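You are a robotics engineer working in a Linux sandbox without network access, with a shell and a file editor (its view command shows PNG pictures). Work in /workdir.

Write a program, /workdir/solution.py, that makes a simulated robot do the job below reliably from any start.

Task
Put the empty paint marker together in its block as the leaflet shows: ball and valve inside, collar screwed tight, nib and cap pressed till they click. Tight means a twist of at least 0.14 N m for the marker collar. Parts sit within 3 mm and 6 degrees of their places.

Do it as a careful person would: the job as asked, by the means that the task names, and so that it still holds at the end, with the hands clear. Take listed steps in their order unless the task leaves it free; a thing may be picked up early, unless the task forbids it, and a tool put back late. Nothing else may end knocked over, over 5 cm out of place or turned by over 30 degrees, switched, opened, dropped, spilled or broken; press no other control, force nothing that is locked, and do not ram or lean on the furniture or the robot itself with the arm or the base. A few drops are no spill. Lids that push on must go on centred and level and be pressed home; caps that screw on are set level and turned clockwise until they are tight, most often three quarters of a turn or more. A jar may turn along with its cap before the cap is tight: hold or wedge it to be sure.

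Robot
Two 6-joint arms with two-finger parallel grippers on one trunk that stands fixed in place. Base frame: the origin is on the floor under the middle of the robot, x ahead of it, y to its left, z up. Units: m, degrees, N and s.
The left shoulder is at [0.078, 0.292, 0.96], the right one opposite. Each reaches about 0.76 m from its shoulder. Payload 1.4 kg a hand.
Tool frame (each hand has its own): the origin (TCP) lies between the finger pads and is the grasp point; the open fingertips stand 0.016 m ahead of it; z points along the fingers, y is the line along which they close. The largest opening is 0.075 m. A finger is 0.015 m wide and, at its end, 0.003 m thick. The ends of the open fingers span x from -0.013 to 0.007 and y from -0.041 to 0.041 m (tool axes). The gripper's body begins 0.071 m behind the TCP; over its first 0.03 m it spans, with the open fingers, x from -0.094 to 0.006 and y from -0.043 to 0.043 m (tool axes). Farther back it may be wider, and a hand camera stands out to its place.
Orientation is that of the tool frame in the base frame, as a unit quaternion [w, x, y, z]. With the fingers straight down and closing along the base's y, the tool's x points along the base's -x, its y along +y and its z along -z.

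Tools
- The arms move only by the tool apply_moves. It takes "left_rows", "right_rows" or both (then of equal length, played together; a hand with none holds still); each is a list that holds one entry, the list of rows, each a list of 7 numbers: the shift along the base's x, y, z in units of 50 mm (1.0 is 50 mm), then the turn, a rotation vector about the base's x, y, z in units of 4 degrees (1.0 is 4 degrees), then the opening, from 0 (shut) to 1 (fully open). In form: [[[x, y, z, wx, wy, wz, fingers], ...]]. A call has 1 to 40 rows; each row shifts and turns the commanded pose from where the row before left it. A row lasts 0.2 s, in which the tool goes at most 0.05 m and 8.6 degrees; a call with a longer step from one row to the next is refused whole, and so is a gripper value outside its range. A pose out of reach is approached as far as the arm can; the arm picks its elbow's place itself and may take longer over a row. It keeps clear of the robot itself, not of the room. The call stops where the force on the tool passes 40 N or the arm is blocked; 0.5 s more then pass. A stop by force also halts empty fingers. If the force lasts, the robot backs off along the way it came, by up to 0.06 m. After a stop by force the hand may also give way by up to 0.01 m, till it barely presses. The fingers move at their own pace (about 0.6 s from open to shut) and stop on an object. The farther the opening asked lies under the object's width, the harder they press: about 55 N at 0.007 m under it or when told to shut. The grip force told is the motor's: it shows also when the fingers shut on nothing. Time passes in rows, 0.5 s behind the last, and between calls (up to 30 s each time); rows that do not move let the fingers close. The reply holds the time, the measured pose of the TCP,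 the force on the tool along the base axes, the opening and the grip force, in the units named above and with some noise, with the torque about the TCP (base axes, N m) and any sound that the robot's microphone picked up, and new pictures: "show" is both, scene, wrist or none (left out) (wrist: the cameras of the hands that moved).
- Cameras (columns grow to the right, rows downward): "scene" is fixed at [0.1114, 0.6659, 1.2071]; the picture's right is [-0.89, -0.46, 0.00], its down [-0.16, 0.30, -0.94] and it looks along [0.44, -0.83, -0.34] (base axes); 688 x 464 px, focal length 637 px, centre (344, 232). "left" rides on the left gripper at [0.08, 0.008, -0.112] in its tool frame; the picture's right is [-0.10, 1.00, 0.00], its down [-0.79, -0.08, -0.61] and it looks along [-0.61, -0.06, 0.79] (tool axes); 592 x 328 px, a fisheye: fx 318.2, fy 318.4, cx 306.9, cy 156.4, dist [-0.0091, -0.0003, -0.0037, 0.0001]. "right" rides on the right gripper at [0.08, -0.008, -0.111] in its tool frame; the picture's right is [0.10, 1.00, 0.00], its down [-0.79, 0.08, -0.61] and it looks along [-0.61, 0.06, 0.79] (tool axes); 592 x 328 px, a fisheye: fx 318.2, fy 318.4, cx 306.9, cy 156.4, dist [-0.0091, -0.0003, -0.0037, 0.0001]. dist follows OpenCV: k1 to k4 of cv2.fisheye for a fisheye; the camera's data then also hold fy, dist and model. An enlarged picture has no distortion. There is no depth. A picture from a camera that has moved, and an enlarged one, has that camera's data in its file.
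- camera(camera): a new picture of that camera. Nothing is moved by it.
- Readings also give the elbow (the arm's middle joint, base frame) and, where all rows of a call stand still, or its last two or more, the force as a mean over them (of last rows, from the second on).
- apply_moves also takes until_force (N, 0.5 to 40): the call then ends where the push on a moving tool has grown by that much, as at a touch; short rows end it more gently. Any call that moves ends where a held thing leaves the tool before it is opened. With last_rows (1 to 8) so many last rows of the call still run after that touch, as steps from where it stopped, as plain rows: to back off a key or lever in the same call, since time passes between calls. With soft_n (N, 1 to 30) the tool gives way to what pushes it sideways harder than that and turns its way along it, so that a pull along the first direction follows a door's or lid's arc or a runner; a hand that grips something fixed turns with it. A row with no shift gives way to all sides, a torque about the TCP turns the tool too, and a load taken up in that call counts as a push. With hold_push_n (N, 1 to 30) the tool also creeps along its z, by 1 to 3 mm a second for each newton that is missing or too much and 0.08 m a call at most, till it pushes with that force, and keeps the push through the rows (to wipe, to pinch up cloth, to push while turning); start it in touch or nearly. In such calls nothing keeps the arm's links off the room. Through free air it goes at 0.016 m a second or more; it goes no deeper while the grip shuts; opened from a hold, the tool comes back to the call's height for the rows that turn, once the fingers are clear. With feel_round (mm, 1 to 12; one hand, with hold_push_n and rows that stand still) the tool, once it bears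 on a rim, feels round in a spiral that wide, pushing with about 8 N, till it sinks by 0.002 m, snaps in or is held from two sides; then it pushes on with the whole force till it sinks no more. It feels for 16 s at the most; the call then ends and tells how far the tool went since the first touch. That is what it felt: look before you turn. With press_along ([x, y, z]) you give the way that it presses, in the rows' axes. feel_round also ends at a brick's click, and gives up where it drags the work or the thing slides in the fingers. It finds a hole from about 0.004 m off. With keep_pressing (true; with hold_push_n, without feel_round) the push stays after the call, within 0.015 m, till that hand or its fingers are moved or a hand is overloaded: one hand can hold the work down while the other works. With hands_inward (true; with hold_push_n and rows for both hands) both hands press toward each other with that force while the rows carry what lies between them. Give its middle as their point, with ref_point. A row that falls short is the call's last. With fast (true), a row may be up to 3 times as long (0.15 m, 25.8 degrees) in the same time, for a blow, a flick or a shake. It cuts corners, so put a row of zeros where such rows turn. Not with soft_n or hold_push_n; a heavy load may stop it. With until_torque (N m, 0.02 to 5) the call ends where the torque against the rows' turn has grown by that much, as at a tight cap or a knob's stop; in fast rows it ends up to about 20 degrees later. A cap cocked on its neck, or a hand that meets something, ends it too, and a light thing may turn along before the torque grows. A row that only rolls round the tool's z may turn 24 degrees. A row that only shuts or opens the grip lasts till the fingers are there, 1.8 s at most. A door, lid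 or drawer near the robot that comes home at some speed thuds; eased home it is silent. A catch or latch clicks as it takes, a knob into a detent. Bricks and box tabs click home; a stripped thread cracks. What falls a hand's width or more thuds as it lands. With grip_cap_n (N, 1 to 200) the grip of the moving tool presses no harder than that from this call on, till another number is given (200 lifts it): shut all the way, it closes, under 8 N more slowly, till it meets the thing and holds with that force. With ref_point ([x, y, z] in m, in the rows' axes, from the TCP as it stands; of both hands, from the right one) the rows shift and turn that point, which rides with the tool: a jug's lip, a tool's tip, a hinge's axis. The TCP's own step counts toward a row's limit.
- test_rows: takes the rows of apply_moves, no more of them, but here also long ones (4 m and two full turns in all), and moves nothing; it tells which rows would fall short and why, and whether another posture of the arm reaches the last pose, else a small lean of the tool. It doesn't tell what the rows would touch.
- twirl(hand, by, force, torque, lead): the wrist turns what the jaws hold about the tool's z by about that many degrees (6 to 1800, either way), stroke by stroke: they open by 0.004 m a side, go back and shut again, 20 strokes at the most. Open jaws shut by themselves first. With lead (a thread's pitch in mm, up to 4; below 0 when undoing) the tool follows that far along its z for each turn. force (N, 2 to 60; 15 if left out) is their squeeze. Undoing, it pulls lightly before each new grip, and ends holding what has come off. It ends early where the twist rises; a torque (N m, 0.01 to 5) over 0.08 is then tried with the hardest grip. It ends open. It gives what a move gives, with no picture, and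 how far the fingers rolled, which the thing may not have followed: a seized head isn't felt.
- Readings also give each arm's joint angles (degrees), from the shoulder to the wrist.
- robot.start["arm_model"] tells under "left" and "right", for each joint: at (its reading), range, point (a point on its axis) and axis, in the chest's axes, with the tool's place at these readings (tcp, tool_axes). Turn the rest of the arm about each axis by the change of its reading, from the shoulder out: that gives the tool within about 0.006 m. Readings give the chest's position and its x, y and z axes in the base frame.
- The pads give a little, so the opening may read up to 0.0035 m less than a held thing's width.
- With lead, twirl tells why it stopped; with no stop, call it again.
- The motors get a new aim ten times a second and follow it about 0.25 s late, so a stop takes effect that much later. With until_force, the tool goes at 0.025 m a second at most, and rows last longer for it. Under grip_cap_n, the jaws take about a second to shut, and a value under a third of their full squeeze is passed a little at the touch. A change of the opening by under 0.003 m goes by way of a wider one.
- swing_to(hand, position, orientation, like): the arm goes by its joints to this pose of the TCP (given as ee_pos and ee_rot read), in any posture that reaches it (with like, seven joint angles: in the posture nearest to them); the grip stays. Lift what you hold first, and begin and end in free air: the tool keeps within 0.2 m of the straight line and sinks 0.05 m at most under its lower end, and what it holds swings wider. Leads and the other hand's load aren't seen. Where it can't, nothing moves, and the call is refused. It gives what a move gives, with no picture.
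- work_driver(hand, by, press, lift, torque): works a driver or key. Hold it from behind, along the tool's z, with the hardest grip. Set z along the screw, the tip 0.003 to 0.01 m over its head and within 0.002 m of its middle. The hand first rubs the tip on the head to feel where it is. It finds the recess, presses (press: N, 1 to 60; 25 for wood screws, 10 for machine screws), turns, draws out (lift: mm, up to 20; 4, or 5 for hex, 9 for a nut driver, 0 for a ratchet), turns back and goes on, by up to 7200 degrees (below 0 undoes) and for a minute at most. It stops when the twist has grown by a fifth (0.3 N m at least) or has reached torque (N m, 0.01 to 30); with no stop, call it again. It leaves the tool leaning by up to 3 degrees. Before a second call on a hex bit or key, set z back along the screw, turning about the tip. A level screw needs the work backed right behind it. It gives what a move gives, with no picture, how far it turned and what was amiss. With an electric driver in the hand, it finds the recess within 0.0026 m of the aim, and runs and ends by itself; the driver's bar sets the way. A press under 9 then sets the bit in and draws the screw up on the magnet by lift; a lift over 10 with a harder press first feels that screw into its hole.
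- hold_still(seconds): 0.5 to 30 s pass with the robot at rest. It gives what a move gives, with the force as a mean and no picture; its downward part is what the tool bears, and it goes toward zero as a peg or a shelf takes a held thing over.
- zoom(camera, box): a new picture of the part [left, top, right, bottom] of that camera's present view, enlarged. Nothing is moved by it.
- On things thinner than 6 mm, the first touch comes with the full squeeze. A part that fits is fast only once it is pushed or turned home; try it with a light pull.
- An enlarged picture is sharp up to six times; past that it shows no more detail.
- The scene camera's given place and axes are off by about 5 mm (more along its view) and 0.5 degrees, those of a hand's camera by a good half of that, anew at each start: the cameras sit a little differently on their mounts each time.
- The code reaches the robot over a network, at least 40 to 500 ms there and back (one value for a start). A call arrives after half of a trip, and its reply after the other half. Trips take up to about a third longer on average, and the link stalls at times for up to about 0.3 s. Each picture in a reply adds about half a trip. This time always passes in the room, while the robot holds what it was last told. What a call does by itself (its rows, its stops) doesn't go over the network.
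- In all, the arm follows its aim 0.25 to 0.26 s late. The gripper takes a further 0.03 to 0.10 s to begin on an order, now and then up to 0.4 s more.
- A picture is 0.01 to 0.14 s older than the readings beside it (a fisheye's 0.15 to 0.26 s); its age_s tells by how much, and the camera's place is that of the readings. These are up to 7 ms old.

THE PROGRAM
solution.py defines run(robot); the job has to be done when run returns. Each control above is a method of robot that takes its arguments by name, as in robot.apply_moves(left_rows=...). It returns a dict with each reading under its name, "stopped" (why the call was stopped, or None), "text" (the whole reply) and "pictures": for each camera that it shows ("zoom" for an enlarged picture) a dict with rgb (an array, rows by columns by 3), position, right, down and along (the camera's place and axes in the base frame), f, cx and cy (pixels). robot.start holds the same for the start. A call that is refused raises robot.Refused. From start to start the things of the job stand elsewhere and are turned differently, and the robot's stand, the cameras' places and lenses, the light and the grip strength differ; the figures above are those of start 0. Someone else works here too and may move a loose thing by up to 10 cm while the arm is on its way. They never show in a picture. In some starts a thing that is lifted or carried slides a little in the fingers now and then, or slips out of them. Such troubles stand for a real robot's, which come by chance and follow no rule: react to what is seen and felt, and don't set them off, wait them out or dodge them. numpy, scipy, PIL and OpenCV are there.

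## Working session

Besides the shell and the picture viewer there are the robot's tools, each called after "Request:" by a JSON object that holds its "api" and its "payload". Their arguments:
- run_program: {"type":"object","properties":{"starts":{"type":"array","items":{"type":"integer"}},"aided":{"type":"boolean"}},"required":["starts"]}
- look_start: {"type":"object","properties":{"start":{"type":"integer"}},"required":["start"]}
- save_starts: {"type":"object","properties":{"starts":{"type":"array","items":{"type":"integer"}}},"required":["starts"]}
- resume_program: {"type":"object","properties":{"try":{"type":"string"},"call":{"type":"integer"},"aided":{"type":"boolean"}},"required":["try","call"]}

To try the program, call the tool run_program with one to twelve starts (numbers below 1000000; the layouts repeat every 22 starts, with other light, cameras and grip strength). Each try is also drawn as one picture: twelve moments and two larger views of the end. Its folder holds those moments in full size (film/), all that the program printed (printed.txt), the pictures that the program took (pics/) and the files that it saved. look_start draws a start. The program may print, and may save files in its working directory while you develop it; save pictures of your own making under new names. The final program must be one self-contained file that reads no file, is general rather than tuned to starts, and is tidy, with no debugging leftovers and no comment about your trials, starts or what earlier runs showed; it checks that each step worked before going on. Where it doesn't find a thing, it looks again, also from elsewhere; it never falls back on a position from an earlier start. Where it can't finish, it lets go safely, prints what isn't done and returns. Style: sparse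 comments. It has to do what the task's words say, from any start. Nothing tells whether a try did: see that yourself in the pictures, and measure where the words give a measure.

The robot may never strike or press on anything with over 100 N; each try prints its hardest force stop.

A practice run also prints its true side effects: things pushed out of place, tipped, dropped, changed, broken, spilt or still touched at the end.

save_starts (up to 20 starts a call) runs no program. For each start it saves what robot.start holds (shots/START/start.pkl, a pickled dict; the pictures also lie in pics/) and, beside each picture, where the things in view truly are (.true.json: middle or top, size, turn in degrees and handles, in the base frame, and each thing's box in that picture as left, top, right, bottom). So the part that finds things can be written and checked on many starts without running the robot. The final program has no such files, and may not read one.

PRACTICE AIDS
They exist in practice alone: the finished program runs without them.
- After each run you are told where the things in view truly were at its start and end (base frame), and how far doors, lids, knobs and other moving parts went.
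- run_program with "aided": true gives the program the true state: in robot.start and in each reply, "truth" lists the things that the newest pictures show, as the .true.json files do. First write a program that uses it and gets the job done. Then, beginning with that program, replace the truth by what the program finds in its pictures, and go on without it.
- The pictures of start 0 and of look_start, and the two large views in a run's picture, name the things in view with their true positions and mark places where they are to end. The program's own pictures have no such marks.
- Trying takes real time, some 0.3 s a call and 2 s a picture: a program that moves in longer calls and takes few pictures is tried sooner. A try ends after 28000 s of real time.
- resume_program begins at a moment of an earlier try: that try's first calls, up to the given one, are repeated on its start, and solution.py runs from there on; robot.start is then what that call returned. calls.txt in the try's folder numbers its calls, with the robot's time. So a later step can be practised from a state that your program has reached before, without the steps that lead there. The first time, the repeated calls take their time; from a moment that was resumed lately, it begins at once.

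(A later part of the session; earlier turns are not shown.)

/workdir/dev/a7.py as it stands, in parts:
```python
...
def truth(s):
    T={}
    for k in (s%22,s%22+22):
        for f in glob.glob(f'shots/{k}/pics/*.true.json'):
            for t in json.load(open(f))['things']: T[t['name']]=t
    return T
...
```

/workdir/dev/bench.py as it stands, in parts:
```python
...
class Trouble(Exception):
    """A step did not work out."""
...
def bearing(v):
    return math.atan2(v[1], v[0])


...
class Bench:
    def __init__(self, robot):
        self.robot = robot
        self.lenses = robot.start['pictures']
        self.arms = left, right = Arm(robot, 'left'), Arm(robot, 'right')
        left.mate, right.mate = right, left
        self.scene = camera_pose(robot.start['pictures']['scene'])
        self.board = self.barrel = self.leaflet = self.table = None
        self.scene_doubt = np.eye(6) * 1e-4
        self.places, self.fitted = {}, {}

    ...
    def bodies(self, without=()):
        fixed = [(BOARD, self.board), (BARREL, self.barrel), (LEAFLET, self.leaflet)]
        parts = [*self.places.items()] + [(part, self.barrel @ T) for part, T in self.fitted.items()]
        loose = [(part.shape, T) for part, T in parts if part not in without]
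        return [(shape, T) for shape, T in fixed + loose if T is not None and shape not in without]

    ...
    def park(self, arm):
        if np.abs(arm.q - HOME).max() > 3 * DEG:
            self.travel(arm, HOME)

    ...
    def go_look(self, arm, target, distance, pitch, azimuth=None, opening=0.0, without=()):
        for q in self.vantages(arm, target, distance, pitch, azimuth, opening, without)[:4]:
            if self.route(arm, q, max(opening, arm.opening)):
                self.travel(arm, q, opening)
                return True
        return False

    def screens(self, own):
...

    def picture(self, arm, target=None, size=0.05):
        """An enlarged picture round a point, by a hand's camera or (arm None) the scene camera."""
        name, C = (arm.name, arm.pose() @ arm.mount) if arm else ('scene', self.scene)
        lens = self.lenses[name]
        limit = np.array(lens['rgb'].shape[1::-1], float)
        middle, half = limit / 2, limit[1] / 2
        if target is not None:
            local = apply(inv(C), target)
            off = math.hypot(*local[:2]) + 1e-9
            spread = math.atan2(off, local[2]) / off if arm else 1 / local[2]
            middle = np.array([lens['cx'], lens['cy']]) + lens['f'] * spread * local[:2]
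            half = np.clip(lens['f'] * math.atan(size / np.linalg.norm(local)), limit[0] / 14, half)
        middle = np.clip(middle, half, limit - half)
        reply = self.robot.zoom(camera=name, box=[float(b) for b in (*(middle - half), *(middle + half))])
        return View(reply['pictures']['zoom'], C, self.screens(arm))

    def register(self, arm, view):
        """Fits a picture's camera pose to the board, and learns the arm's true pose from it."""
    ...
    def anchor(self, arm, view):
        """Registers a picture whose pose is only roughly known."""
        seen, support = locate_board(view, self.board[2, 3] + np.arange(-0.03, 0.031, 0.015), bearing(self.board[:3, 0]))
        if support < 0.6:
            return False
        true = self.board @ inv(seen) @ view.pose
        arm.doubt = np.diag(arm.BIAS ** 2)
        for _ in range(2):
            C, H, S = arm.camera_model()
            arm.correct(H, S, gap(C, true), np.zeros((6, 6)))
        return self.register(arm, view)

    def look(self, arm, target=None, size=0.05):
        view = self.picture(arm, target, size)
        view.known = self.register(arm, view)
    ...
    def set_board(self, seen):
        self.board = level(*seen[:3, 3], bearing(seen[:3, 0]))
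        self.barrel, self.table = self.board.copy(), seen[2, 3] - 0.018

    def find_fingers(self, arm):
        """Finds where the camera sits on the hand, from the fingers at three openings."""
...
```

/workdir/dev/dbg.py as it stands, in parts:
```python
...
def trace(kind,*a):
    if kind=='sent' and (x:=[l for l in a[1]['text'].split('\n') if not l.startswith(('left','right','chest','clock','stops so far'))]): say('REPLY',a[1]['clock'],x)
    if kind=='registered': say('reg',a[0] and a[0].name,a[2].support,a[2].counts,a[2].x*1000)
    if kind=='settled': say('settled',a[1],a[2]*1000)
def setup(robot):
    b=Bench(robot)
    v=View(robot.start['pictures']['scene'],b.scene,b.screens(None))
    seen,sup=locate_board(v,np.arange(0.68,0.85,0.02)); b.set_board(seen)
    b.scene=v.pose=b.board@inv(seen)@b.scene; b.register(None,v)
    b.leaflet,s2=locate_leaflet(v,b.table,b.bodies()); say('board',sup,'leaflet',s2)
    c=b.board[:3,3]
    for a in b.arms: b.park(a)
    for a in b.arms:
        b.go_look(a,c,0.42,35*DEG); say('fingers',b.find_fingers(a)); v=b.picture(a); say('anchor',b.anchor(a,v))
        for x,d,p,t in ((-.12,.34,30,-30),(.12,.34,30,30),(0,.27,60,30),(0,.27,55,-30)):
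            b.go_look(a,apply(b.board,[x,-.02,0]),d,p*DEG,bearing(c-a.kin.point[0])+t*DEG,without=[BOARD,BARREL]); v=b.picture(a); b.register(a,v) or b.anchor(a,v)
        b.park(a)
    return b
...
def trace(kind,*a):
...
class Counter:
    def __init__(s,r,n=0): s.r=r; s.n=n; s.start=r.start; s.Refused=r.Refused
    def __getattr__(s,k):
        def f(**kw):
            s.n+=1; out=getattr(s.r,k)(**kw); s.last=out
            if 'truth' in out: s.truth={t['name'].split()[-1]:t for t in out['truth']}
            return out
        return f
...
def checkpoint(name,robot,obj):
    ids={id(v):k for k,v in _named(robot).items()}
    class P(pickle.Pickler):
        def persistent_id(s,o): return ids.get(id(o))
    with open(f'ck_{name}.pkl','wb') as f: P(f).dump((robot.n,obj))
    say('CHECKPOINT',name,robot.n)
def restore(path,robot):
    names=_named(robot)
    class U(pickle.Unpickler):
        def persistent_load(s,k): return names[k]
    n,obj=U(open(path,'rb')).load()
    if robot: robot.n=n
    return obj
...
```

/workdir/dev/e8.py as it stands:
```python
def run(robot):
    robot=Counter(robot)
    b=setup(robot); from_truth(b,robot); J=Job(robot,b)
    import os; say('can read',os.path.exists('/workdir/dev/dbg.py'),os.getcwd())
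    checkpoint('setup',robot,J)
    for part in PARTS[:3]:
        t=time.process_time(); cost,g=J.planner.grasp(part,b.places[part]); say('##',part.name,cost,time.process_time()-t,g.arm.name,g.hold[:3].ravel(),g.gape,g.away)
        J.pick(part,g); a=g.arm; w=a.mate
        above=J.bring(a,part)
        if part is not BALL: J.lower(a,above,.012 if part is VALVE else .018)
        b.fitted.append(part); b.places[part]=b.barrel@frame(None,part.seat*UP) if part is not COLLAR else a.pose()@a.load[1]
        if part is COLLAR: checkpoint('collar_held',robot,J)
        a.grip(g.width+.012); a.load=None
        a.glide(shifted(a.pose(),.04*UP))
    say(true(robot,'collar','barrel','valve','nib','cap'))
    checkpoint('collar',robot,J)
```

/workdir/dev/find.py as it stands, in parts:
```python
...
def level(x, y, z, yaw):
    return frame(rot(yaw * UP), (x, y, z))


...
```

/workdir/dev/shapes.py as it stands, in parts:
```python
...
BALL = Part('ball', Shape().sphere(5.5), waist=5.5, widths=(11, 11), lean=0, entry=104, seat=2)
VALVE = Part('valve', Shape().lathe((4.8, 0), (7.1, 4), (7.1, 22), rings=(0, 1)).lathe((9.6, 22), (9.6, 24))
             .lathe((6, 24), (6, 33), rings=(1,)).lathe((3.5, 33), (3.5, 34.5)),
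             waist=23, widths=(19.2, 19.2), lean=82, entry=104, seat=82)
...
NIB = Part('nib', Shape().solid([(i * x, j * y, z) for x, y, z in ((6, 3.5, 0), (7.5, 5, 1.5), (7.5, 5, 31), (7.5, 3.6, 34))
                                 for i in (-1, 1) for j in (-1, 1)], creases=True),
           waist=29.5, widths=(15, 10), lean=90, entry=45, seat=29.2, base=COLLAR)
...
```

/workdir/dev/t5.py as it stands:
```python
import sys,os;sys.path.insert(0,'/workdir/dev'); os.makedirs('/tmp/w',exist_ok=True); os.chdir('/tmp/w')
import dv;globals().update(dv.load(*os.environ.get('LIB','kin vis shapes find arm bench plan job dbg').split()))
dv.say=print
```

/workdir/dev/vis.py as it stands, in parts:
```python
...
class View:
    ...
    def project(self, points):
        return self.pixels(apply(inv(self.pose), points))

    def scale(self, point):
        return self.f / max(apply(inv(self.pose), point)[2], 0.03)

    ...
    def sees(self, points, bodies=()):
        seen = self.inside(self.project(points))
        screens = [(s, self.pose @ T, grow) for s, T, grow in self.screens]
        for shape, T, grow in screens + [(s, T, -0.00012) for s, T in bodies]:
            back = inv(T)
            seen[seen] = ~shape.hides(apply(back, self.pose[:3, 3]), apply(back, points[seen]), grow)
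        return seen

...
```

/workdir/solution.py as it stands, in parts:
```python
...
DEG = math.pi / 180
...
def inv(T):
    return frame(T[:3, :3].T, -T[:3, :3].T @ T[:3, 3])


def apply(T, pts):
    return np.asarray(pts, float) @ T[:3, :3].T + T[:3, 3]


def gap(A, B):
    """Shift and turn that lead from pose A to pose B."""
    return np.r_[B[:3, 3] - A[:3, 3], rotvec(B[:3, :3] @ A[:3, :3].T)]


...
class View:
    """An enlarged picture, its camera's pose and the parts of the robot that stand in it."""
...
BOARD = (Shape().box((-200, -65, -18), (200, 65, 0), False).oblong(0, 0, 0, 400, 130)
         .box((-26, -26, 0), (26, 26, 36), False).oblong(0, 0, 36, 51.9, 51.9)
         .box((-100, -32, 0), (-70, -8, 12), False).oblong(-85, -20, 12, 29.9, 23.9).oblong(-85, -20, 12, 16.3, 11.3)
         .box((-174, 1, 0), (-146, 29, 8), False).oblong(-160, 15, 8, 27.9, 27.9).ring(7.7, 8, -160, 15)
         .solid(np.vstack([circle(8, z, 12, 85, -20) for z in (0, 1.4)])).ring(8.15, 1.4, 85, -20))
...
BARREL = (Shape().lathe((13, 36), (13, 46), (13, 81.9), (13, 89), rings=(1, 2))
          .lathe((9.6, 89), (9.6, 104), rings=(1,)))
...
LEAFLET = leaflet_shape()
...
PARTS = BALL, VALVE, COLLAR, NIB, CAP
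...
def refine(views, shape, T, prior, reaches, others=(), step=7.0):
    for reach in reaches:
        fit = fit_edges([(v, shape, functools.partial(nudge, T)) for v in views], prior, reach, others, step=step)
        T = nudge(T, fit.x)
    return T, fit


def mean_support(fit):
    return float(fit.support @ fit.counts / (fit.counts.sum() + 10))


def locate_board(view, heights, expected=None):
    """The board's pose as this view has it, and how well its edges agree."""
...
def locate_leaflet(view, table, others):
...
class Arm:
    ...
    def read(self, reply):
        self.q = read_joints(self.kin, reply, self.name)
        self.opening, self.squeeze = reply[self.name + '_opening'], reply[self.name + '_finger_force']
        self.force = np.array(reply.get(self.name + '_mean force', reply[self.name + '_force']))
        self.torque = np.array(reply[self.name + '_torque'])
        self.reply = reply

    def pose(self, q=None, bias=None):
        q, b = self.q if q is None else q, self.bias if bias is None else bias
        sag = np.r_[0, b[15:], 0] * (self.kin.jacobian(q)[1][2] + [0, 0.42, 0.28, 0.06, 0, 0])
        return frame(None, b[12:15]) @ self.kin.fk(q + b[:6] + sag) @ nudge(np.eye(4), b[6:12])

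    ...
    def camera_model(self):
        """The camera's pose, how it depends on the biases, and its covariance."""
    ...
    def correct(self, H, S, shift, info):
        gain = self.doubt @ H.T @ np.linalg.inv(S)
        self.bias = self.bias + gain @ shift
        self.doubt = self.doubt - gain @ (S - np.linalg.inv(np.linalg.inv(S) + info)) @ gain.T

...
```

```bash
cd /workdir && python - <<'E'
s=open('dev/bench.py').read()
s=s.replace('''    def picture(self, arm, target=None, size=0.05):
        """An enlarged picture round a point, by a hand's camera or (arm None) the scene camera."""''','''    def picture(self, arm, target=None, size=0.05, side=0):
        """An enlarged picture round a point or of one side, by a hand's camera or (arm None) the scene camera."""''')
s=s.replace("middle, half = limit / 2, limit[1] / 2","middle, half = limit / 2 * (1 + side), limit[1] / 2")
s=s.replace("""        self.board = self.barrel = self.leaflet = self.table = None
""","""        self.board = self.barrel = self.leaflet = None
        self.table = min(arm.pose()[2, 3] for arm in self.arms) - 0.07
""")
s=s.replace("""        arm.doubt = np.diag(arm.BIAS ** 2)
        for _ in range(2):
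            C, H, S = arm.camera_model()
            arm.correct(H, S, gap(C, true), np.zeros((6, 6)))
""","""        if arm:
            arm.doubt = np.diag(arm.BIAS ** 2)
            for _ in range(2):
                C, H, S = arm.camera_model()
                arm.correct(H, S, gap(C, true), np.zeros((6, 6)))
        else:
            self.scene, self.scene_doubt = true, np.eye(6) * 1e-4
""")
open('dev/bench.py','w').write(s)
E
cat > dev/survey.py <<'E'


# ---------------------------------------------------------------- getting to know the bench

class Scout:
    def __init__(self, bench):
        self.bench = bench

    def overviews(self):
        bench = self.bench
        yield None, View(bench.lenses['scene'], bench.scene, bench.screens(None))
        for arm in bench.arms:
            bench.park(arm)
        yield None, View(bench.robot.camera(camera='scene')['pictures']['scene'], bench.scene, bench.screens(None))
        for arm, side in itertools.product(bench.arms, (-1, 1)):
            yield arm, bench.picture(arm, side=side)

    def find_furniture(self):
        bench = self.bench
        for eye, view in self.overviews():
            seen, support = locate_board(view, np.arange(0.68, 0.85, 0.02))
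            if support < 0.62:
                continue
            if bench.board is None:
                bench.set_board(seen)
            view.pose = bench.board @ inv(seen) @ view.pose
            leaflet, support = locate_leaflet(view, bench.table, bench.bodies())
            if support > 0.6:
                bench.leaflet = leaflet
                return
        raise Trouble('the board and its leaflet were not found')

    def panorama(self, eye):
        bench = self.bench
        view = bench.picture(eye, *([] if eye else [bench.board[:3, 3], 0.25]))
        if not (bench.register(eye, view) or bench.anchor(eye, view)):
            return []
        halves = [bench.picture(eye, side=side) if eye else bench.picture(None, apply(bench.board, (0.14 * side, 0, 0)), 0.2)
                  for side in (-1, 1)]
        for half in halves:
            half.pose = view.pose
        return halves

    def tour(self, arm, stations):
        """Pictures from stations (x and y on the board, distance, pitch, turn from straight ahead)."""
        bench, views = self.bench, []
        bench.park(arm.mate)
        for x, y, distance, pitch, turn in stations:
            target = apply(bench.board, (x, y, 0))
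            azimuth = bearing(target - arm.kin.point[0]) + turn * DEG
            if bench.go_look(arm, target, distance, pitch * DEG, azimuth, without=[BOARD, BARREL, *PARTS]):
                views += self.panorama(arm)
        return views

    def prepare(self):
        bench, views = self.bench, []
        self.find_furniture()
        for arm in bench.arms:
            bench.park(arm.mate)
            for pitch, turn in ((35, 0), (20, 30), (45, -30)):
                bench.go_look(arm, bench.board[:3, 3], 0.42, pitch * DEG, bearing(bench.board[:3, 3] - arm.kin.point[0]) + turn * DEG)
                if bench.find_fingers(arm) and bench.anchor(arm, bench.picture(arm)):
                    break
            else:
                raise Trouble(f'the {arm.name} hand could not be placed by its camera')
            views += self.tour(arm, ((-0.12, 0, 0.34, 28, -25), (0.12, 0, 0.34, 28, 25), (0, 0, 0.27, 58, 30), (0, 0, 0.27, 52, -30)))
        bench.park(arm)
        views += self.panorama(None)
        T = bench.leaflet
        bench.leaflet, fit = refine(views, LEAFLET, T, [0.01, 0.01, 0.001, 0.003, 0.003, 0.03], (0.012, 0.003), bench.bodies(), 14.0)
        trace('note', 'leaflet', gap(T, bench.leaflet) * 1000, mean_support(fit), len(views))
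        return views
E
cat > dev/e13.py <<'E'
def run(robot):
    robot=Counter(robot); b=Bench(robot); views=Scout(b).prepare()
    for v in views: del v.soft
    b.lenses={k:dict(p,rgb=p['rgb'][:,:,:1]) for k,p in b.lenses.items()}
    checkpoint('survey',robot,(b,views,robot.seen))
E
python - <<'E'
s=open('/workdir/dev/dbg.py').read()
s=s.replace("s.Refused=r.Refused","s.Refused=r.Refused; s.seen={}")
s=s.replace("for t in out['truth']}\n","for t in out['truth']}; [s.seen.setdefault(k,[]).append(t) for k,t in s.truth.items()]\n")
a=s.index('def setup('); b=s.index('N=[0]'); s=s[:a]+s[b:]
open('/workdir/dev/dbg.py','w').write(s)
E
cat > dev/build.sh <<'E'
#!/bin/bash
cd /workdir; cat dev/{kin,vis,shapes,find,parts,arm,bench,survey,plan,job,dbg,$1}.py > solution.py
E
chmod +x dev/build.sh; touch dev/parts.py; sed -i "s/find arm bench plan/find parts arm bench survey plan/" dev/t5.py; dev/build.sh e13
```

```text
(no output)
```

Request:
{"api": "run_program", "payload": {"starts": [0,1,2,3,4,5,6,7,8,9,10], "aided": true}}

```text
start 0: the program ran to its end; ended at 70 s after 54 calls; force stops 0; side effects: none; picture: runs/024_start0/film.png
truly, at the start (base frame, m): mixing ball middle [0.538, 0.167, 0.763], turned -108.0 degrees; marker valve middle [0.582, 0.169, 0.775], turned 52.0 degrees; marker collar middle [0.481, 0.163, 0.762], turned 114.0 degrees; felt nib middle [0.498, 0.032, 0.775], turned -74.0 degrees; jumbo marker cap middle [0.53, -0.098, 0.782], turned -72.0 degrees; empty marker barrel middle [0.56, 0.04, 0.81], turned -90.0 degrees; marker filling board middle [0.56, 0.04, 0.767], turned -90.0 degrees
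truly, at the end (base frame, m): mixing ball middle [0.538, 0.167, 0.763], turned -108.0 degrees; marker valve middle [0.582, 0.169, 0.775], turned 52.0 degrees; marker collar middle [0.481, 0.163, 0.762], turned 114.0 degrees; felt nib middle [0.498, 0.032, 0.775], turned -74.0 degrees; jumbo marker cap middle [0.53, -0.098, 0.782], turned -72.0 degrees; empty marker barrel middle [0.56, 0.04, 0.81], turned -90.0 degrees

start 1: the program ran to its end; ended at 73 s after 54 calls; force stops 0; side effects: none; picture: runs/024_start1/film.png
truly, at the start (base frame, m): mixing ball middle [0.541, -0.152, 0.763], turned -167.0 degrees; marker valve middle [0.554, -0.002, 0.775], turned -96.0 degrees; marker collar middle [0.489, -0.114, 0.78], turned 100.0 degrees; felt nib middle [0.529, 0.082, 0.775], turned -86.0 degrees; jumbo marker cap middle [0.453, 0.168, 0.782], turned 101.0 degrees; empty marker barrel middle [0.51, 0.04, 0.81], turned -90.0 degrees; marker filling board middle [0.51, 0.04, 0.767], turned -90.0 degrees
truly, at the end (base frame, m): mixing ball middle [0.541, -0.152, 0.763], turned -167.0 degrees; marker valve middle [0.554, -0.002, 0.775], turned -96.0 degrees; marker collar middle [0.489, -0.114, 0.78], turned 100.0 degrees; felt nib middle [0.529, 0.082, 0.775], turned -86.0 degrees; jumbo marker cap middle [0.453, 0.168, 0.782], turned 101.0 degrees; empty marker barrel middle [0.51, 0.04, 0.81], turned -90.0 degrees

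start 2: the program ran to its end; ended at 68 s after 54 calls; force stops 0; side effects: none; picture: runs/024_start2/film.png
truly, at the start (base frame, m): mixing ball middle [0.52, -0.199, 0.763], turned -63.0 degrees; marker valve middle [0.546, 0.131, 0.775], turned -43.0 degrees; marker collar middle [0.674, -0.161, 0.753], turned -87.0 degrees; felt nib middle [0.475, 0.096, 0.757], turned -178.0 degrees; jumbo marker cap middle [0.503, 0.179, 0.782], turned -72.0 degrees; empty marker barrel middle [0.56, -0.01, 0.81], turned -90.0 degrees; marker filling board middle [0.56, -0.01, 0.767], turned -90.0 degrees
truly, at the end (base frame, m): mixing ball middle [0.52, -0.199, 0.763], turned -63.0 degrees; marker valve middle [0.546, 0.131, 0.775], turned -43.0 degrees; marker collar middle [0.674, -0.161, 0.753], turned -87.0 degrees; felt nib middle [0.475, 0.096, 0.757], turned -178.0 degrees; jumbo marker cap middle [0.503, 0.179, 0.782], turned -72.0 degrees

start 3: the program ran to its end; ended at 95 s after 54 calls; force stops 0; side effects: none; picture: runs/024_start3/film.png
truly, at the start (base frame, m): mixing ball middle [0.547, 0.012, 0.763], turned 156.0 degrees; marker valve middle [0.413, 0.103, 0.775], turned -155.0 degrees; marker collar middle [0.52, -0.049, 0.78], turned -79.0 degrees; felt nib middle [0.427, -0.023, 0.747], turned -179.0 degrees; jumbo marker cap middle [0.472, 0.115, 0.782], turned -59.0 degrees; empty marker barrel middle [0.438, 0.071, 0.81], turned -45.0 degrees; marker filling board middle [0.438, 0.071, 0.767], turned -45.0 degrees; paint marker leaflet middle [0.605, 0.197, 0.873], turned -42.0 degrees
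truly, at the end (base frame, m): mixing ball middle [0.547, 0.012, 0.763], turned 156.0 degrees; marker valve middle [0.413, 0.103, 0.775], turned -155.0 degrees; marker collar middle [0.52, -0.049, 0.78], turned -79.0 degrees; felt nib middle [0.427, -0.023, 0.747], turned -179.0 degrees; jumbo marker cap middle [0.472, 0.115, 0.782], turned -59.0 degrees; paint marker leaflet middle [0.605, 0.197, 0.873], turned -42.0 degrees; empty marker barrel middle [0.438, 0.071, 0.81], turned -45.0 degrees; marker filling board middle [0.438, 0.071, 0.767], turned -45.0 degrees

start 4: the program ran to its end; ended at 85 s after 61 calls; force stops 0; side effects: none; picture: runs/024_start4/film.png
truly, at the start (base frame, m): marker valve middle [0.503, 0.086, 0.775], turned -130.0 degrees; marker collar middle [0.454, 0.163, 0.753], turned 98.0 degrees; felt nib middle [0.456, -0.006, 0.757], turned 130.0 degrees; jumbo marker cap middle [0.528, 0.223, 0.782], turned 150.0 degrees; empty marker barrel middle [0.56, 0.09, 0.81], turned -90.0 degrees; marker filling board middle [0.56, 0.09, 0.767], turned -90.0 degrees
truly, at the end (base frame, m): mixing ball middle [0.602, 0.24, 0.763], turned 14.0 degrees; marker valve middle [0.503, 0.086, 0.775], turned -130.0 degrees; marker collar middle [0.454, 0.163, 0.753], turned 98.0 degrees; felt nib middle [0.456, -0.006, 0.757], turned 130.0 degrees; jumbo marker cap middle [0.528, 0.223, 0.782], turned 150.0 degrees; empty marker barrel middle [0.56, 0.09, 0.81], turned -90.0 degrees; marker filling board middle [0.56, 0.09, 0.767], turned -90.0 degrees; paint marker leaflet middle [0.753, 0.228, 0.873], turned -88.0 degrees

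start 5: the program ran to its end; ended at 78 s after 54 calls; force stops 0; side effects: none; picture: runs/024_start5/film.png
truly, at the start (base frame, m): mixing ball middle [0.366, -0.187, 0.763], turned -40.0 degrees; marker valve middle [0.34, -0.057, 0.757], turned -34.0 degrees; marker collar middle [0.496, -0.177, 0.753], turned 29.0 degrees; felt nib middle [0.407, 0.024, 0.745], turned -135.0 degrees; jumbo marker cap middle [0.623, -0.032, 0.753], turned -138.0 degrees; empty marker barrel middle [0.424, -0.085, 0.81], turned -135.0 degrees; marker filling board middle [0.424, -0.085, 0.767], turned -135.0 degrees; paint marker leaflet middle [0.664, -0.201, 0.873], turned -130.0 degrees
truly, at the end (base frame, m): mixing ball middle [0.366, -0.187, 0.763], turned -40.0 degrees; marker valve middle [0.34, -0.057, 0.757], turned -34.0 degrees; marker collar middle [0.496, -0.177, 0.753], turned 29.0 degrees; felt nib middle [0.407, 0.024, 0.745], turned -135.0 degrees; jumbo marker cap middle [0.623, -0.032, 0.753], turned -138.0 degrees; empty marker barrel middle [0.424, -0.085, 0.81], turned -135.0 degrees; paint marker leaflet middle [0.664, -0.201, 0.873], turned -130.0 degrees; marker filling board middle [0.424, -0.085, 0.767], turned -135.0 degrees

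start 6: the program ran to its end; ended at 95 s after 54 calls; force stops 0; side effects: none; picture: runs/024_start6/film.png
truly, at the start (base frame, m): mixing ball middle [0.445, 0.005, 0.763], turned 29.0 degrees; marker valve middle [0.456, -0.054, 0.757], turned -157.0 degrees; marker collar middle [0.544, -0.069, 0.78], turned 20.0 degrees; felt nib middle [0.37, 0.016, 0.757], turned -53.0 degrees; jumbo marker cap middle [0.363, 0.067, 0.782], turned 52.0 degrees; empty marker barrel middle [0.438, 0.071, 0.81], turned -45.0 degrees; marker filling board middle [0.438, 0.071, 0.767], turned -45.0 degrees; paint marker leaflet middle [0.523, 0.307, 0.873], turned -34.0 degrees
truly, at the end (base frame, m): mixing ball middle [0.445, 0.005, 0.763], turned 29.0 degrees; marker valve middle [0.456, -0.054, 0.757], turned -157.0 degrees; marker collar middle [0.544, -0.069, 0.78], turned 20.0 degrees; felt nib middle [0.37, 0.016, 0.757], turned -53.0 degrees; jumbo marker cap middle [0.363, 0.067, 0.782], turned 52.0 degrees; paint marker leaflet middle [0.523, 0.307, 0.873], turned -34.0 degrees; empty marker barrel middle [0.438, 0.071, 0.81], turned -45.0 degrees; marker filling board middle [0.438, 0.071, 0.767], turned -45.0 degrees

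start 7: the program ran to its end; ended at 75 s after 61 calls; force stops 0; side effects: none; picture: runs/024_start7/film.png
truly, at the start (base frame, m): marker valve middle [0.53, 0.067, 0.775], turned 54.0 degrees; marker collar middle [0.515, -0.253, 0.78], turned -168.0 degrees; felt nib middle [0.471, -0.091, 0.757], turned -169.0 degrees; jumbo marker cap middle [0.514, -0.189, 0.782], turned 21.0 degrees
truly, at the end (base frame, m): mixing ball middle [0.613, 0.117, 0.763], turned -166.0 degrees; marker valve middle [0.53, 0.067, 0.775], turned 54.0 degrees; marker collar middle [0.515, -0.253, 0.78], turned -168.0 degrees; felt nib middle [0.471, -0.091, 0.757], turned -169.0 degrees; jumbo marker cap middle [0.514, -0.189, 0.782], turned 21.0 degrees; empty marker barrel middle [0.56, -0.06, 0.81], turned -90.0 degrees

start 8: the program ran to its end; ended at 93 s after 54 calls; force stops 0; side effects: none; picture: runs/024_start8/film.png
truly, at the start (base frame, m): marker valve middle [0.465, 0.044, 0.775], turned -134.0 degrees; marker collar middle [0.663, -0.057, 0.753], turned -117.0 degrees; felt nib middle [0.392, 0.093, 0.775], turned -17.0 degrees; jumbo marker cap middle [0.511, -0.075, 0.782], turned 5.0 degrees; empty marker barrel middle [0.438, 0.071, 0.81], turned -45.0 degrees; marker filling board middle [0.438, 0.071, 0.767], turned -45.0 degrees; paint marker leaflet middle [0.595, 0.27, 0.873], turned -56.0 degrees
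truly, at the end (base frame, m): mixing ball middle [0.481, 0.095, 0.763], turned -64.0 degrees; marker valve middle [0.465, 0.044, 0.775], turned -134.0 degrees; marker collar middle [0.663, -0.057, 0.753], turned -117.0 degrees; felt nib middle [0.392, 0.093, 0.775], turned -17.0 degrees; jumbo marker cap middle [0.511, -0.075, 0.782], turned 5.0 degrees; paint marker leaflet middle [0.595, 0.27, 0.873], turned -56.0 degrees; empty marker barrel middle [0.438, 0.071, 0.81], turned -45.0 degrees; marker filling board middle [0.438, 0.071, 0.767], turned -45.0 degrees

start 9: the program ran to its end; ended at 84 s after 54 calls; force stops 0; side effects: none; picture: runs/024_start9/film.png
truly, at the start (base frame, m): mixing ball middle [0.575, -0.012, 0.763], turned -111.0 degrees; marker valve middle [0.485, -0.148, 0.748], turned -161.0 degrees; marker collar middle [0.426, 0.084, 0.753], turned -126.0 degrees; felt nib middle [0.355, -0.02, 0.757], turned 90.0 degrees; jumbo marker cap middle [0.231, -0.113, 0.754], turned 40.0 degrees; empty marker barrel middle [0.424, -0.085, 0.81], turned -135.0 degrees; marker filling board middle [0.424, -0.085, 0.767], turned -135.0 degrees; paint marker leaflet middle [0.572, -0.354, 0.873], turned -132.0 degrees
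truly, at the end (base frame, m): mixing ball middle [0.575, -0.012, 0.763], turned -111.0 degrees; marker valve middle [0.485, -0.148, 0.748], turned -161.0 degrees; marker collar middle [0.426, 0.084, 0.753], turned -126.0 degrees; felt nib middle [0.355, -0.02, 0.757], turned 90.0 degrees; jumbo marker cap middle [0.231, -0.113, 0.754], turned 40.0 degrees; paint marker leaflet middle [0.572, -0.354, 0.873], turned -132.0 degrees; empty marker barrel middle [0.424, -0.085, 0.81], turned -135.0 degrees; marker filling board middle [0.424, -0.085, 0.767], turned -135.0 degrees

start 10: the program ran to its end; ended at 105 s after 60 calls; force stops 0; side effects: none; picture: runs/024_start10/film.png
truly, at the start (base frame, m): mixing ball middle [0.421, -0.17, 0.763], turned 100.0 degrees; marker valve middle [0.494, 0.076, 0.775], turned 129.0 degrees; marker collar middle [0.534, -0.056, 0.78], turned 4.0 degrees; felt nib middle [0.336, -0.062, 0.757], turned -104.0 degrees; jumbo marker cap middle [0.435, -0.018, 0.782], turned 160.0 degrees; empty marker barrel middle [0.424, -0.085, 0.81], turned -135.0 degrees; marker filling board middle [0.424, -0.085, 0.767], turned -135.0 degrees; paint marker leaflet middle [0.561, -0.322, 0.873], turned -124.0 degrees
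truly, at the end (base frame, m): mixing ball middle [0.421, -0.17, 0.763], turned 100.0 degrees; marker valve middle [0.494, 0.076, 0.775], turned 129.0 degrees; marker collar middle [0.534, -0.056, 0.78], turned 4.0 degrees; felt nib middle [0.336, -0.062, 0.757], turned -104.0 degrees; jumbo marker cap middle [0.435, -0.018, 0.782], turned 160.0 degrees; paint marker leaflet middle [0.561, -0.322, 0.873], turned -124.0 degrees; empty marker barrel middle [0.424, -0.085, 0.81], turned -135.0 degrees; marker filling board middle [0.424, -0.085, 0.767], turned -135.0 degrees
```

```bash
cd /workdir; for d in runs/024*; do echo $d $(grep "^leaflet\|REPLY" $d/log.txt | cut -c1-200); done
```

```text
runs/024_start0 leaflet [-4.2 3.78 4.57 2.52 22.2 3.95] 0.7672326834381319 18
runs/024_start1 leaflet [-5.3 4.66 4.73 6.24 17.56 1.6 ] 0.7926257815101904 18
runs/024_start10 leaflet [-6.73 -1.1 -0.62 17.13 29.23 8.68] 0.7973001606749187 18
runs/024_start2 leaflet [-4.09 -2.98 5.51 -1.81 -0.46 1.72] 0.7920726010691974 18
runs/024_start3 leaflet [ -0.33 -1.55 1.69 -23.22 25.8 -1.06] 0.7946783617036342 18
runs/024_start4 leaflet [ 2.21 7.47 -2.27 0. 11.53 7.27] 0.7500247036226231 18
runs/024_start5 leaflet [-4.47 12.65 5.37 22.01 17.85 14.68] 0.7660153965262013 18
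runs/024_start6 leaflet [ 0.12 -5.28 3.49 -15.7 6.27 -8.93] 0.8004959257231049 18
runs/024_start7 leaflet [-3.68 -3.53 4.66 -3.48 23.57 -3.03] 0.7755187733305354 18
runs/024_start8 leaflet [ -1.7 8.71 -2.38 -11.45 17.1 9.11] 0.7896131694561288 18
runs/024_start9 leaflet [ 0.04 4.55 4.01 20.28 17.31 4.74] 0.8244854772904601 18
```

Request:
{"api": "run_program", "payload": {"starts": [11,12,13,14,15,16,17,18,19,20,21], "aided": true}}

```text
start 11: the program ran to its end; ended at 71 s after 54 calls; force stops 0; side effects: none; picture: runs/025_start11/film.png
truly, at the start (base frame, m): mixing ball middle [0.565, 0.003, 0.763], turned -163.0 degrees; marker valve middle [0.574, 0.288, 0.775], turned -111.0 degrees; marker collar middle [0.497, 0.137, 0.78], turned -102.0 degrees; felt nib middle [0.418, 0.189, 0.757], turned -74.0 degrees; jumbo marker cap middle [0.398, 0.128, 0.753], turned 91.0 degrees; empty marker barrel middle [0.51, 0.09, 0.81], turned -90.0 degrees; marker filling board middle [0.51, 0.09, 0.767], turned -90.0 degrees
truly, at the end (base frame, m): mixing ball middle [0.565, 0.003, 0.763], turned -163.0 degrees; marker valve middle [0.574, 0.288, 0.775], turned -111.0 degrees; marker collar middle [0.497, 0.137, 0.78], turned -102.0 degrees; felt nib middle [0.418, 0.189, 0.757], turned -74.0 degrees; jumbo marker cap middle [0.398, 0.128, 0.753], turned 91.0 degrees; empty marker barrel middle [0.51, 0.09, 0.81], turned -90.0 degrees; marker filling board middle [0.51, 0.09, 0.767], turned -90.0 degrees

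start 12: the program ran to its end; ended at 97 s after 54 calls; force stops 0; side effects: none; picture: runs/025_start12/film.png
truly, at the start (base frame, m): mixing ball middle [0.503, 0.025, 0.763], turned -13.0 degrees; marker valve middle [0.443, 0.045, 0.757], turned 122.0 degrees; marker collar middle [0.348, 0.009, 0.753], turned 58.0 degrees; felt nib middle [0.325, -0.01, 0.745], turned 110.0 degrees; jumbo marker cap middle [0.414, -0.142, 0.782], turned -153.0 degrees; empty marker barrel middle [0.424, -0.085, 0.81], turned -135.0 degrees; marker filling board middle [0.424, -0.085, 0.767], turned -135.0 degrees; paint marker leaflet middle [0.628, -0.257, 0.873], turned -133.0 degrees
truly, at the end (base frame, m): mixing ball middle [0.503, 0.025, 0.763], turned -13.0 degrees; marker valve middle [0.443, 0.045, 0.757], turned 122.0 degrees; marker collar middle [0.348, 0.009, 0.753], turned 58.0 degrees; felt nib middle [0.325, -0.01, 0.745], turned 110.0 degrees; jumbo marker cap middle [0.414, -0.142, 0.782], turned -153.0 degrees; paint marker leaflet middle [0.628, -0.257, 0.873], turned -133.0 degrees; empty marker barrel middle [0.424, -0.085, 0.81], turned -135.0 degrees; marker filling board middle [0.424, -0.085, 0.767], turned -135.0 degrees

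start 13: the program ran to its end; ended at 68 s after 54 calls; force stops 0; side effects: none; picture: runs/025_start13/film.png
truly, at the start (base frame, m): mixing ball middle [0.404, 0.17, 0.763], turned 9.0 degrees; marker valve middle [0.511, -0.023, 0.775], turned -43.0 degrees; marker collar middle [0.529, 0.148, 0.753], turned 140.0 degrees; felt nib middle [0.304, 0.037, 0.757], turned -117.0 degrees; jumbo marker cap middle [0.56, 0.011, 0.782], turned -158.0 degrees; empty marker barrel middle [0.438, 0.071, 0.81], turned -45.0 degrees; marker filling board middle [0.438, 0.071, 0.767], turned -45.0 degrees; paint marker leaflet middle [0.58, 0.296, 0.873], turned -51.0 degrees
truly, at the end (base frame, m): mixing ball middle [0.404, 0.17, 0.763], turned 9.0 degrees; marker valve middle [0.511, -0.023, 0.775], turned -43.0 degrees; marker collar middle [0.529, 0.148, 0.753], turned 140.0 degrees; felt nib middle [0.304, 0.037, 0.757], turned -117.0 degrees; jumbo marker cap middle [0.56, 0.011, 0.782], turned -158.0 degrees; paint marker leaflet middle [0.58, 0.296, 0.873], turned -51.0 degrees; empty marker barrel middle [0.438, 0.071, 0.81], turned -45.0 degrees; marker filling board middle [0.438, 0.071, 0.767], turned -45.0 degrees

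start 14: the program ran to its end; ended at 73 s after 54 calls; force stops 0; side effects: none; picture: runs/025_start14/film.png
truly, at the start (base frame, m): mixing ball middle [0.48, 0.033, 0.763], turned 110.0 degrees; marker valve middle [0.457, 0.097, 0.775], turned -41.0 degrees; marker collar middle [0.604, -0.093, 0.78], turned -16.0 degrees; felt nib middle [0.461, -0.044, 0.757], turned -79.0 degrees; jumbo marker cap middle [0.494, 0.199, 0.764], turned -18.0 degrees; empty marker barrel middle [0.509, 0.071, 0.81], turned -45.0 degrees; marker filling board middle [0.509, 0.071, 0.767], turned -45.0 degrees
truly, at the end (base frame, m): mixing ball middle [0.48, 0.033, 0.763], turned 110.0 degrees; marker valve middle [0.457, 0.097, 0.775], turned -41.0 degrees; marker collar middle [0.604, -0.093, 0.78], turned -16.0 degrees; felt nib middle [0.461, -0.044, 0.757], turned -79.0 degrees; jumbo marker cap middle [0.494, 0.199, 0.764], turned -18.0 degrees; empty marker barrel middle [0.509, 0.071, 0.81], turned -45.0 degrees; marker filling board middle [0.509, 0.071, 0.767], turned -45.0 degrees; paint marker leaflet middle [0.752, 0.236, 0.873], turned -41.0 degrees

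start 15: the program ran to its end; ended at 96 s after 61 calls; force stops 0; side effects: none; picture: runs/025_start15/film.png
truly, at the start (base frame, m): marker valve middle [0.579, 0.135, 0.775], turned -46.0 degrees; marker collar middle [0.459, -0.088, 0.753], turned 89.0 degrees; felt nib middle [0.465, 0.001, 0.757], turned -19.0 degrees; jumbo marker cap middle [0.524, -0.301, 0.753], turned -173.0 degrees; empty marker barrel middle [0.56, -0.06, 0.81], turned -90.0 degrees; marker filling board middle [0.56, -0.06, 0.767], turned -90.0 degrees
truly, at the end (base frame, m): mixing ball middle [0.547, 0.092, 0.763], turned -6.0 degrees; marker valve middle [0.579, 0.135, 0.775], turned -46.0 degrees; marker collar middle [0.459, -0.088, 0.753], turned 89.0 degrees; felt nib middle [0.465, 0.001, 0.757], turned -19.0 degrees; jumbo marker cap middle [0.524, -0.301, 0.753], turned -173.0 degrees; empty marker barrel middle [0.56, -0.06, 0.81], turned -90.0 degrees

start 16: the program ran to its end; ended at 80 s after 61 calls; force stops 0; side effects: none; picture: runs/025_start16/film.png
truly, at the start (base frame, m): mixing ball middle [0.525, 0.108, 0.763], turned -113.0 degrees; marker valve middle [0.475, 0.222, 0.748], turned -167.0 degrees; marker collar middle [0.456, -0.051, 0.78], turned -29.0 degrees; felt nib middle [0.482, 0.044, 0.775], turned -90.0 degrees; jumbo marker cap middle [0.506, -0.236, 0.754], turned -11.0 degrees; empty marker barrel middle [0.51, -0.01, 0.81], turned -90.0 degrees; marker filling board middle [0.51, -0.01, 0.767], turned -90.0 degrees
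truly, at the end (base frame, m): mixing ball middle [0.525, 0.108, 0.763], turned -113.0 degrees; marker valve middle [0.475, 0.222, 0.748], turned -167.0 degrees; marker collar middle [0.456, -0.051, 0.78], turned -29.0 degrees; felt nib middle [0.482, 0.044, 0.775], turned -90.0 degrees; jumbo marker cap middle [0.506, -0.236, 0.754], turned -11.0 degrees; empty marker barrel middle [0.51, -0.01, 0.81], turned -90.0 degrees

start 17: the program ran to its end; ended at 71 s after 54 calls; force stops 0; side effects: none; picture: runs/025_start17/film.png
truly, at the start (base frame, m): mixing ball middle [0.463, -0.151, 0.763], turned -123.0 degrees; marker valve middle [0.466, 0.036, 0.775], turned 27.0 degrees; marker collar middle [0.458, -0.094, 0.78], turned -164.0 degrees; felt nib middle [0.5, -0.002, 0.775], turned 168.0 degrees; jumbo marker cap middle [0.54, -0.128, 0.782], turned -92.0 degrees; empty marker barrel middle [0.51, 0.04, 0.81], turned -90.0 degrees; marker filling board middle [0.51, 0.04, 0.767], turned -90.0 degrees
truly, at the end (base frame, m): mixing ball middle [0.463, -0.151, 0.763], turned -123.0 degrees; marker valve middle [0.466, 0.036, 0.775], turned 27.0 degrees; marker collar middle [0.458, -0.094, 0.78], turned -164.0 degrees; felt nib middle [0.5, -0.002, 0.775], turned 168.0 degrees; jumbo marker cap middle [0.54, -0.128, 0.782], turned -92.0 degrees; empty marker barrel middle [0.51, 0.04, 0.81], turned -90.0 degrees

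start 18: the program ran to its end; ended at 71 s after 54 calls; force stops 0; side effects: none; picture: runs/025_start18/film.png
truly, at the start (base frame, m): mixing ball middle [0.481, 0.088, 0.763], turned -103.0 degrees; marker valve middle [0.53, -0.023, 0.775], turned 133.0 degrees; marker collar middle [0.458, 0.164, 0.762], turned -120.0 degrees; felt nib middle [0.442, -0.078, 0.757], turned -100.0 degrees; jumbo marker cap middle [0.452, -0.012, 0.782], turned -15.0 degrees; empty marker barrel middle [0.438, 0.071, 0.81], turned -45.0 degrees; marker filling board middle [0.438, 0.071, 0.767], turned -45.0 degrees; paint marker leaflet middle [0.616, 0.28, 0.873], turned -41.0 degrees
truly, at the end (base frame, m): mixing ball middle [0.481, 0.088, 0.763], turned -103.0 degrees; marker valve middle [0.53, -0.023, 0.775], turned 133.0 degrees; marker collar middle [0.458, 0.164, 0.762], turned -120.0 degrees; felt nib middle [0.442, -0.078, 0.757], turned -100.0 degrees; jumbo marker cap middle [0.452, -0.012, 0.782], turned -15.0 degrees; paint marker leaflet middle [0.616, 0.28, 0.873], turned -41.0 degrees; empty marker barrel middle [0.438, 0.071, 0.81], turned -45.0 degrees; marker filling board middle [0.438, 0.071, 0.767], turned -45.0 degrees

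start 19: the program ran to its end; ended at 66 s after 54 calls; force stops 0; side effects: none; picture: runs/025_start19/film.png
truly, at the start (base frame, m): mixing ball middle [0.565, 0.225, 0.763], turned 59.0 degrees; marker valve middle [0.434, 0.211, 0.757], turned 126.0 degrees; marker collar middle [0.564, 0.018, 0.78], turned 152.0 degrees; felt nib middle [0.513, 0.096, 0.775], turned -123.0 degrees; jumbo marker cap middle [0.487, 0.211, 0.782], turned 154.0 degrees; empty marker barrel middle [0.51, 0.04, 0.81], turned -90.0 degrees; marker filling board middle [0.51, 0.04, 0.767], turned -90.0 degrees
truly, at the end (base frame, m): mixing ball middle [0.565, 0.225, 0.763], turned 59.0 degrees; marker valve middle [0.434, 0.211, 0.757], turned 126.0 degrees; marker collar middle [0.564, 0.018, 0.78], turned 152.0 degrees; felt nib middle [0.513, 0.096, 0.775], turned -123.0 degrees; jumbo marker cap middle [0.487, 0.211, 0.782], turned 154.0 degrees; empty marker barrel middle [0.51, 0.04, 0.81], turned -90.0 degrees

start 20: the program ran to its end; ended at 75 s after 62 calls; force stops 0; side effects: none; picture: runs/025_start20/film.png
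truly, at the start (base frame, m): mixing ball middle [0.459, 0.171, 0.763], turned 44.0 degrees; marker valve middle [0.513, -0.043, 0.757], turned 60.0 degrees; marker collar middle [0.595, -0.105, 0.78], turned 40.0 degrees; felt nib middle [0.363, 0.049, 0.757], turned -135.0 degrees; jumbo marker cap middle [0.526, 0.214, 0.754], turned -50.0 degrees; empty marker barrel middle [0.509, 0.071, 0.81], turned -45.0 degrees; marker filling board middle [0.509, 0.071, 0.767], turned -45.0 degrees; paint marker leaflet middle [0.617, 0.31, 0.873], turned -49.0 degrees
truly, at the end (base frame, m): mixing ball middle [0.459, 0.171, 0.763], turned 44.0 degrees; marker valve middle [0.513, -0.043, 0.757], turned 60.0 degrees; marker collar middle [0.595, -0.105, 0.78], turned 40.0 degrees; felt nib middle [0.363, 0.049, 0.757], turned -135.0 degrees; jumbo marker cap middle [0.526, 0.214, 0.754], turned -50.0 degrees; paint marker leaflet middle [0.617, 0.31, 0.873], turned -49.0 degrees; empty marker barrel middle [0.509, 0.071, 0.81], turned -45.0 degrees; marker filling board middle [0.509, 0.071, 0.767], turned -45.0 degrees

start 21: the program ran to its end; ended at 87 s after 62 calls; force stops 0; side effects: none; picture: runs/025_start21/film.png
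truly, at the start (base frame, m): mixing ball middle [0.419, 0.172, 0.763], turned 164.0 degrees; marker valve middle [0.513, -0.071, 0.775], turned -15.0 degrees; marker collar middle [0.628, 0.017, 0.753], turned 135.0 degrees; felt nib middle [0.436, -0.091, 0.757], turned 59.0 degrees; jumbo marker cap middle [0.422, -0.057, 0.753], turned 139.0 degrees; empty marker barrel middle [0.438, 0.071, 0.81], turned -45.0 degrees; marker filling board middle [0.438, 0.071, 0.767], turned -45.0 degrees; paint marker leaflet middle [0.634, 0.17, 0.873], turned -41.0 degrees
truly, at the end (base frame, m): mixing ball middle [0.419, 0.172, 0.763], turned 164.0 degrees; marker valve middle [0.513, -0.071, 0.775], turned -15.0 degrees; marker collar middle [0.628, 0.017, 0.753], turned 135.0 degrees; felt nib middle [0.436, -0.091, 0.757], turned 59.0 degrees; jumbo marker cap middle [0.422, -0.057, 0.753], turned 139.0 degrees; empty marker barrel middle [0.438, 0.071, 0.81], turned -45.0 degrees; paint marker leaflet middle [0.634, 0.17, 0.873], turned -41.0 degrees; marker filling board middle [0.438, 0.071, 0.767], turned -45.0 degrees
```

```bash
cd /workdir && cat >> dev/t5.py <<'E'
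def survey(s):
    b,views,seen=restore(glob.glob(f'/workdir/runs/02[45]_start{s}/ck_survey.pkl')[0],None)
    for v in views: v.soft=cv2.GaussianBlur(v.rgb.astype(np.float32),(0,0),0.8)
    B=(seen.get('board') or seen['barrel'])[0]; W=b.board@inv(level(*B['centre'][:2],.758,B['yaw']*DEG)); tr={}
    for p in PARTS:
        if p.name in seen:
            t=seen[p.name][-1]; tr[p]=dict(c=apply(W,t['centre']),tilt=t['tilt'],yaw=t['yaw']*DEG+bearing(W[:,0]),moved=t['centre']!=seen[p.name][0]['centre'])
    return b,views,tr
E
cat > dev/t9.py <<'E'
exec(open('/workdir/dev/t5.py').read())
rows=[]
for s in range(22):
    b,views,tr=survey(s); L=inv(b.board)@b.leaflet; row=[]
    print(s,len(views),[p.name for p in PARTS if p not in tr or tr[p]['moved']],round(math.acos(L[2,2])/DEG,1),round(L[2,3]*1000+18,1),end=' | ')
    for p,n in ((BALL,6),(VALVE,3),(NIB,3)):
        c=tr[p]['c']; cr=[]
        for v in views:
            if v.sees(c[None],b.bodies())[0]:
                r=int(v.scale(c)*(.014 if p is BALL else .026)); im=cv2.resize(cv2.getRectSubPix(v.rgb,(2*r,2*r),tuple(map(float,v.project(c)))),(64,64),interpolation=cv2.INTER_CUBIC)
                cr.append(im[::-1,::-1] if v.pose[2,1]>0 else im)
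        row+=[cr[i] for i in np.linspace(0,len(cr)-1,n).astype(int)]
    rows.append(np.hstack(row))
cv2.imwrite('/workdir/dev/m1.png',np.hstack([np.vstack(rows[:11]),np.vstack(rows[11:])])[...,::-1])
E
rm -f dev/m1.png; python dev/t9.py
```

```text
0 18 [] 59.8 5.2 | 1 18 [] 60.0 4.5 | 2 18 [] 61.1 6.2 | 3 18 [] 59.8 4.9 | 4 18 [] 60.8 5.6 | 5 18 [] 59.4 5.5 | 6 18 [] 59.8 4.9 | 7 18 [] 59.6 5.4 | 8 18 [] 60.3 5.3 | 9 18 [] 59.8 5.1 | 10 18 [] 59.7 5.4 | 11 18 [] 61.1 5.6 | 12 18 [] 60.5 5.7 | 13 18 [] 60.0 5.2 | 14 18 [] 60.3 5.8 | 15 18 [] 60.8 6.0 | 16 18 [] 59.7 5.3 | 17 18 [] 60.7 6.4 | 18 18 [] 59.6 4.8 | 19 18 [] 60.9 5.9 | 20 18 [] 59.7 5.1 | 21 18 [] 60.3 4.9 | 
```

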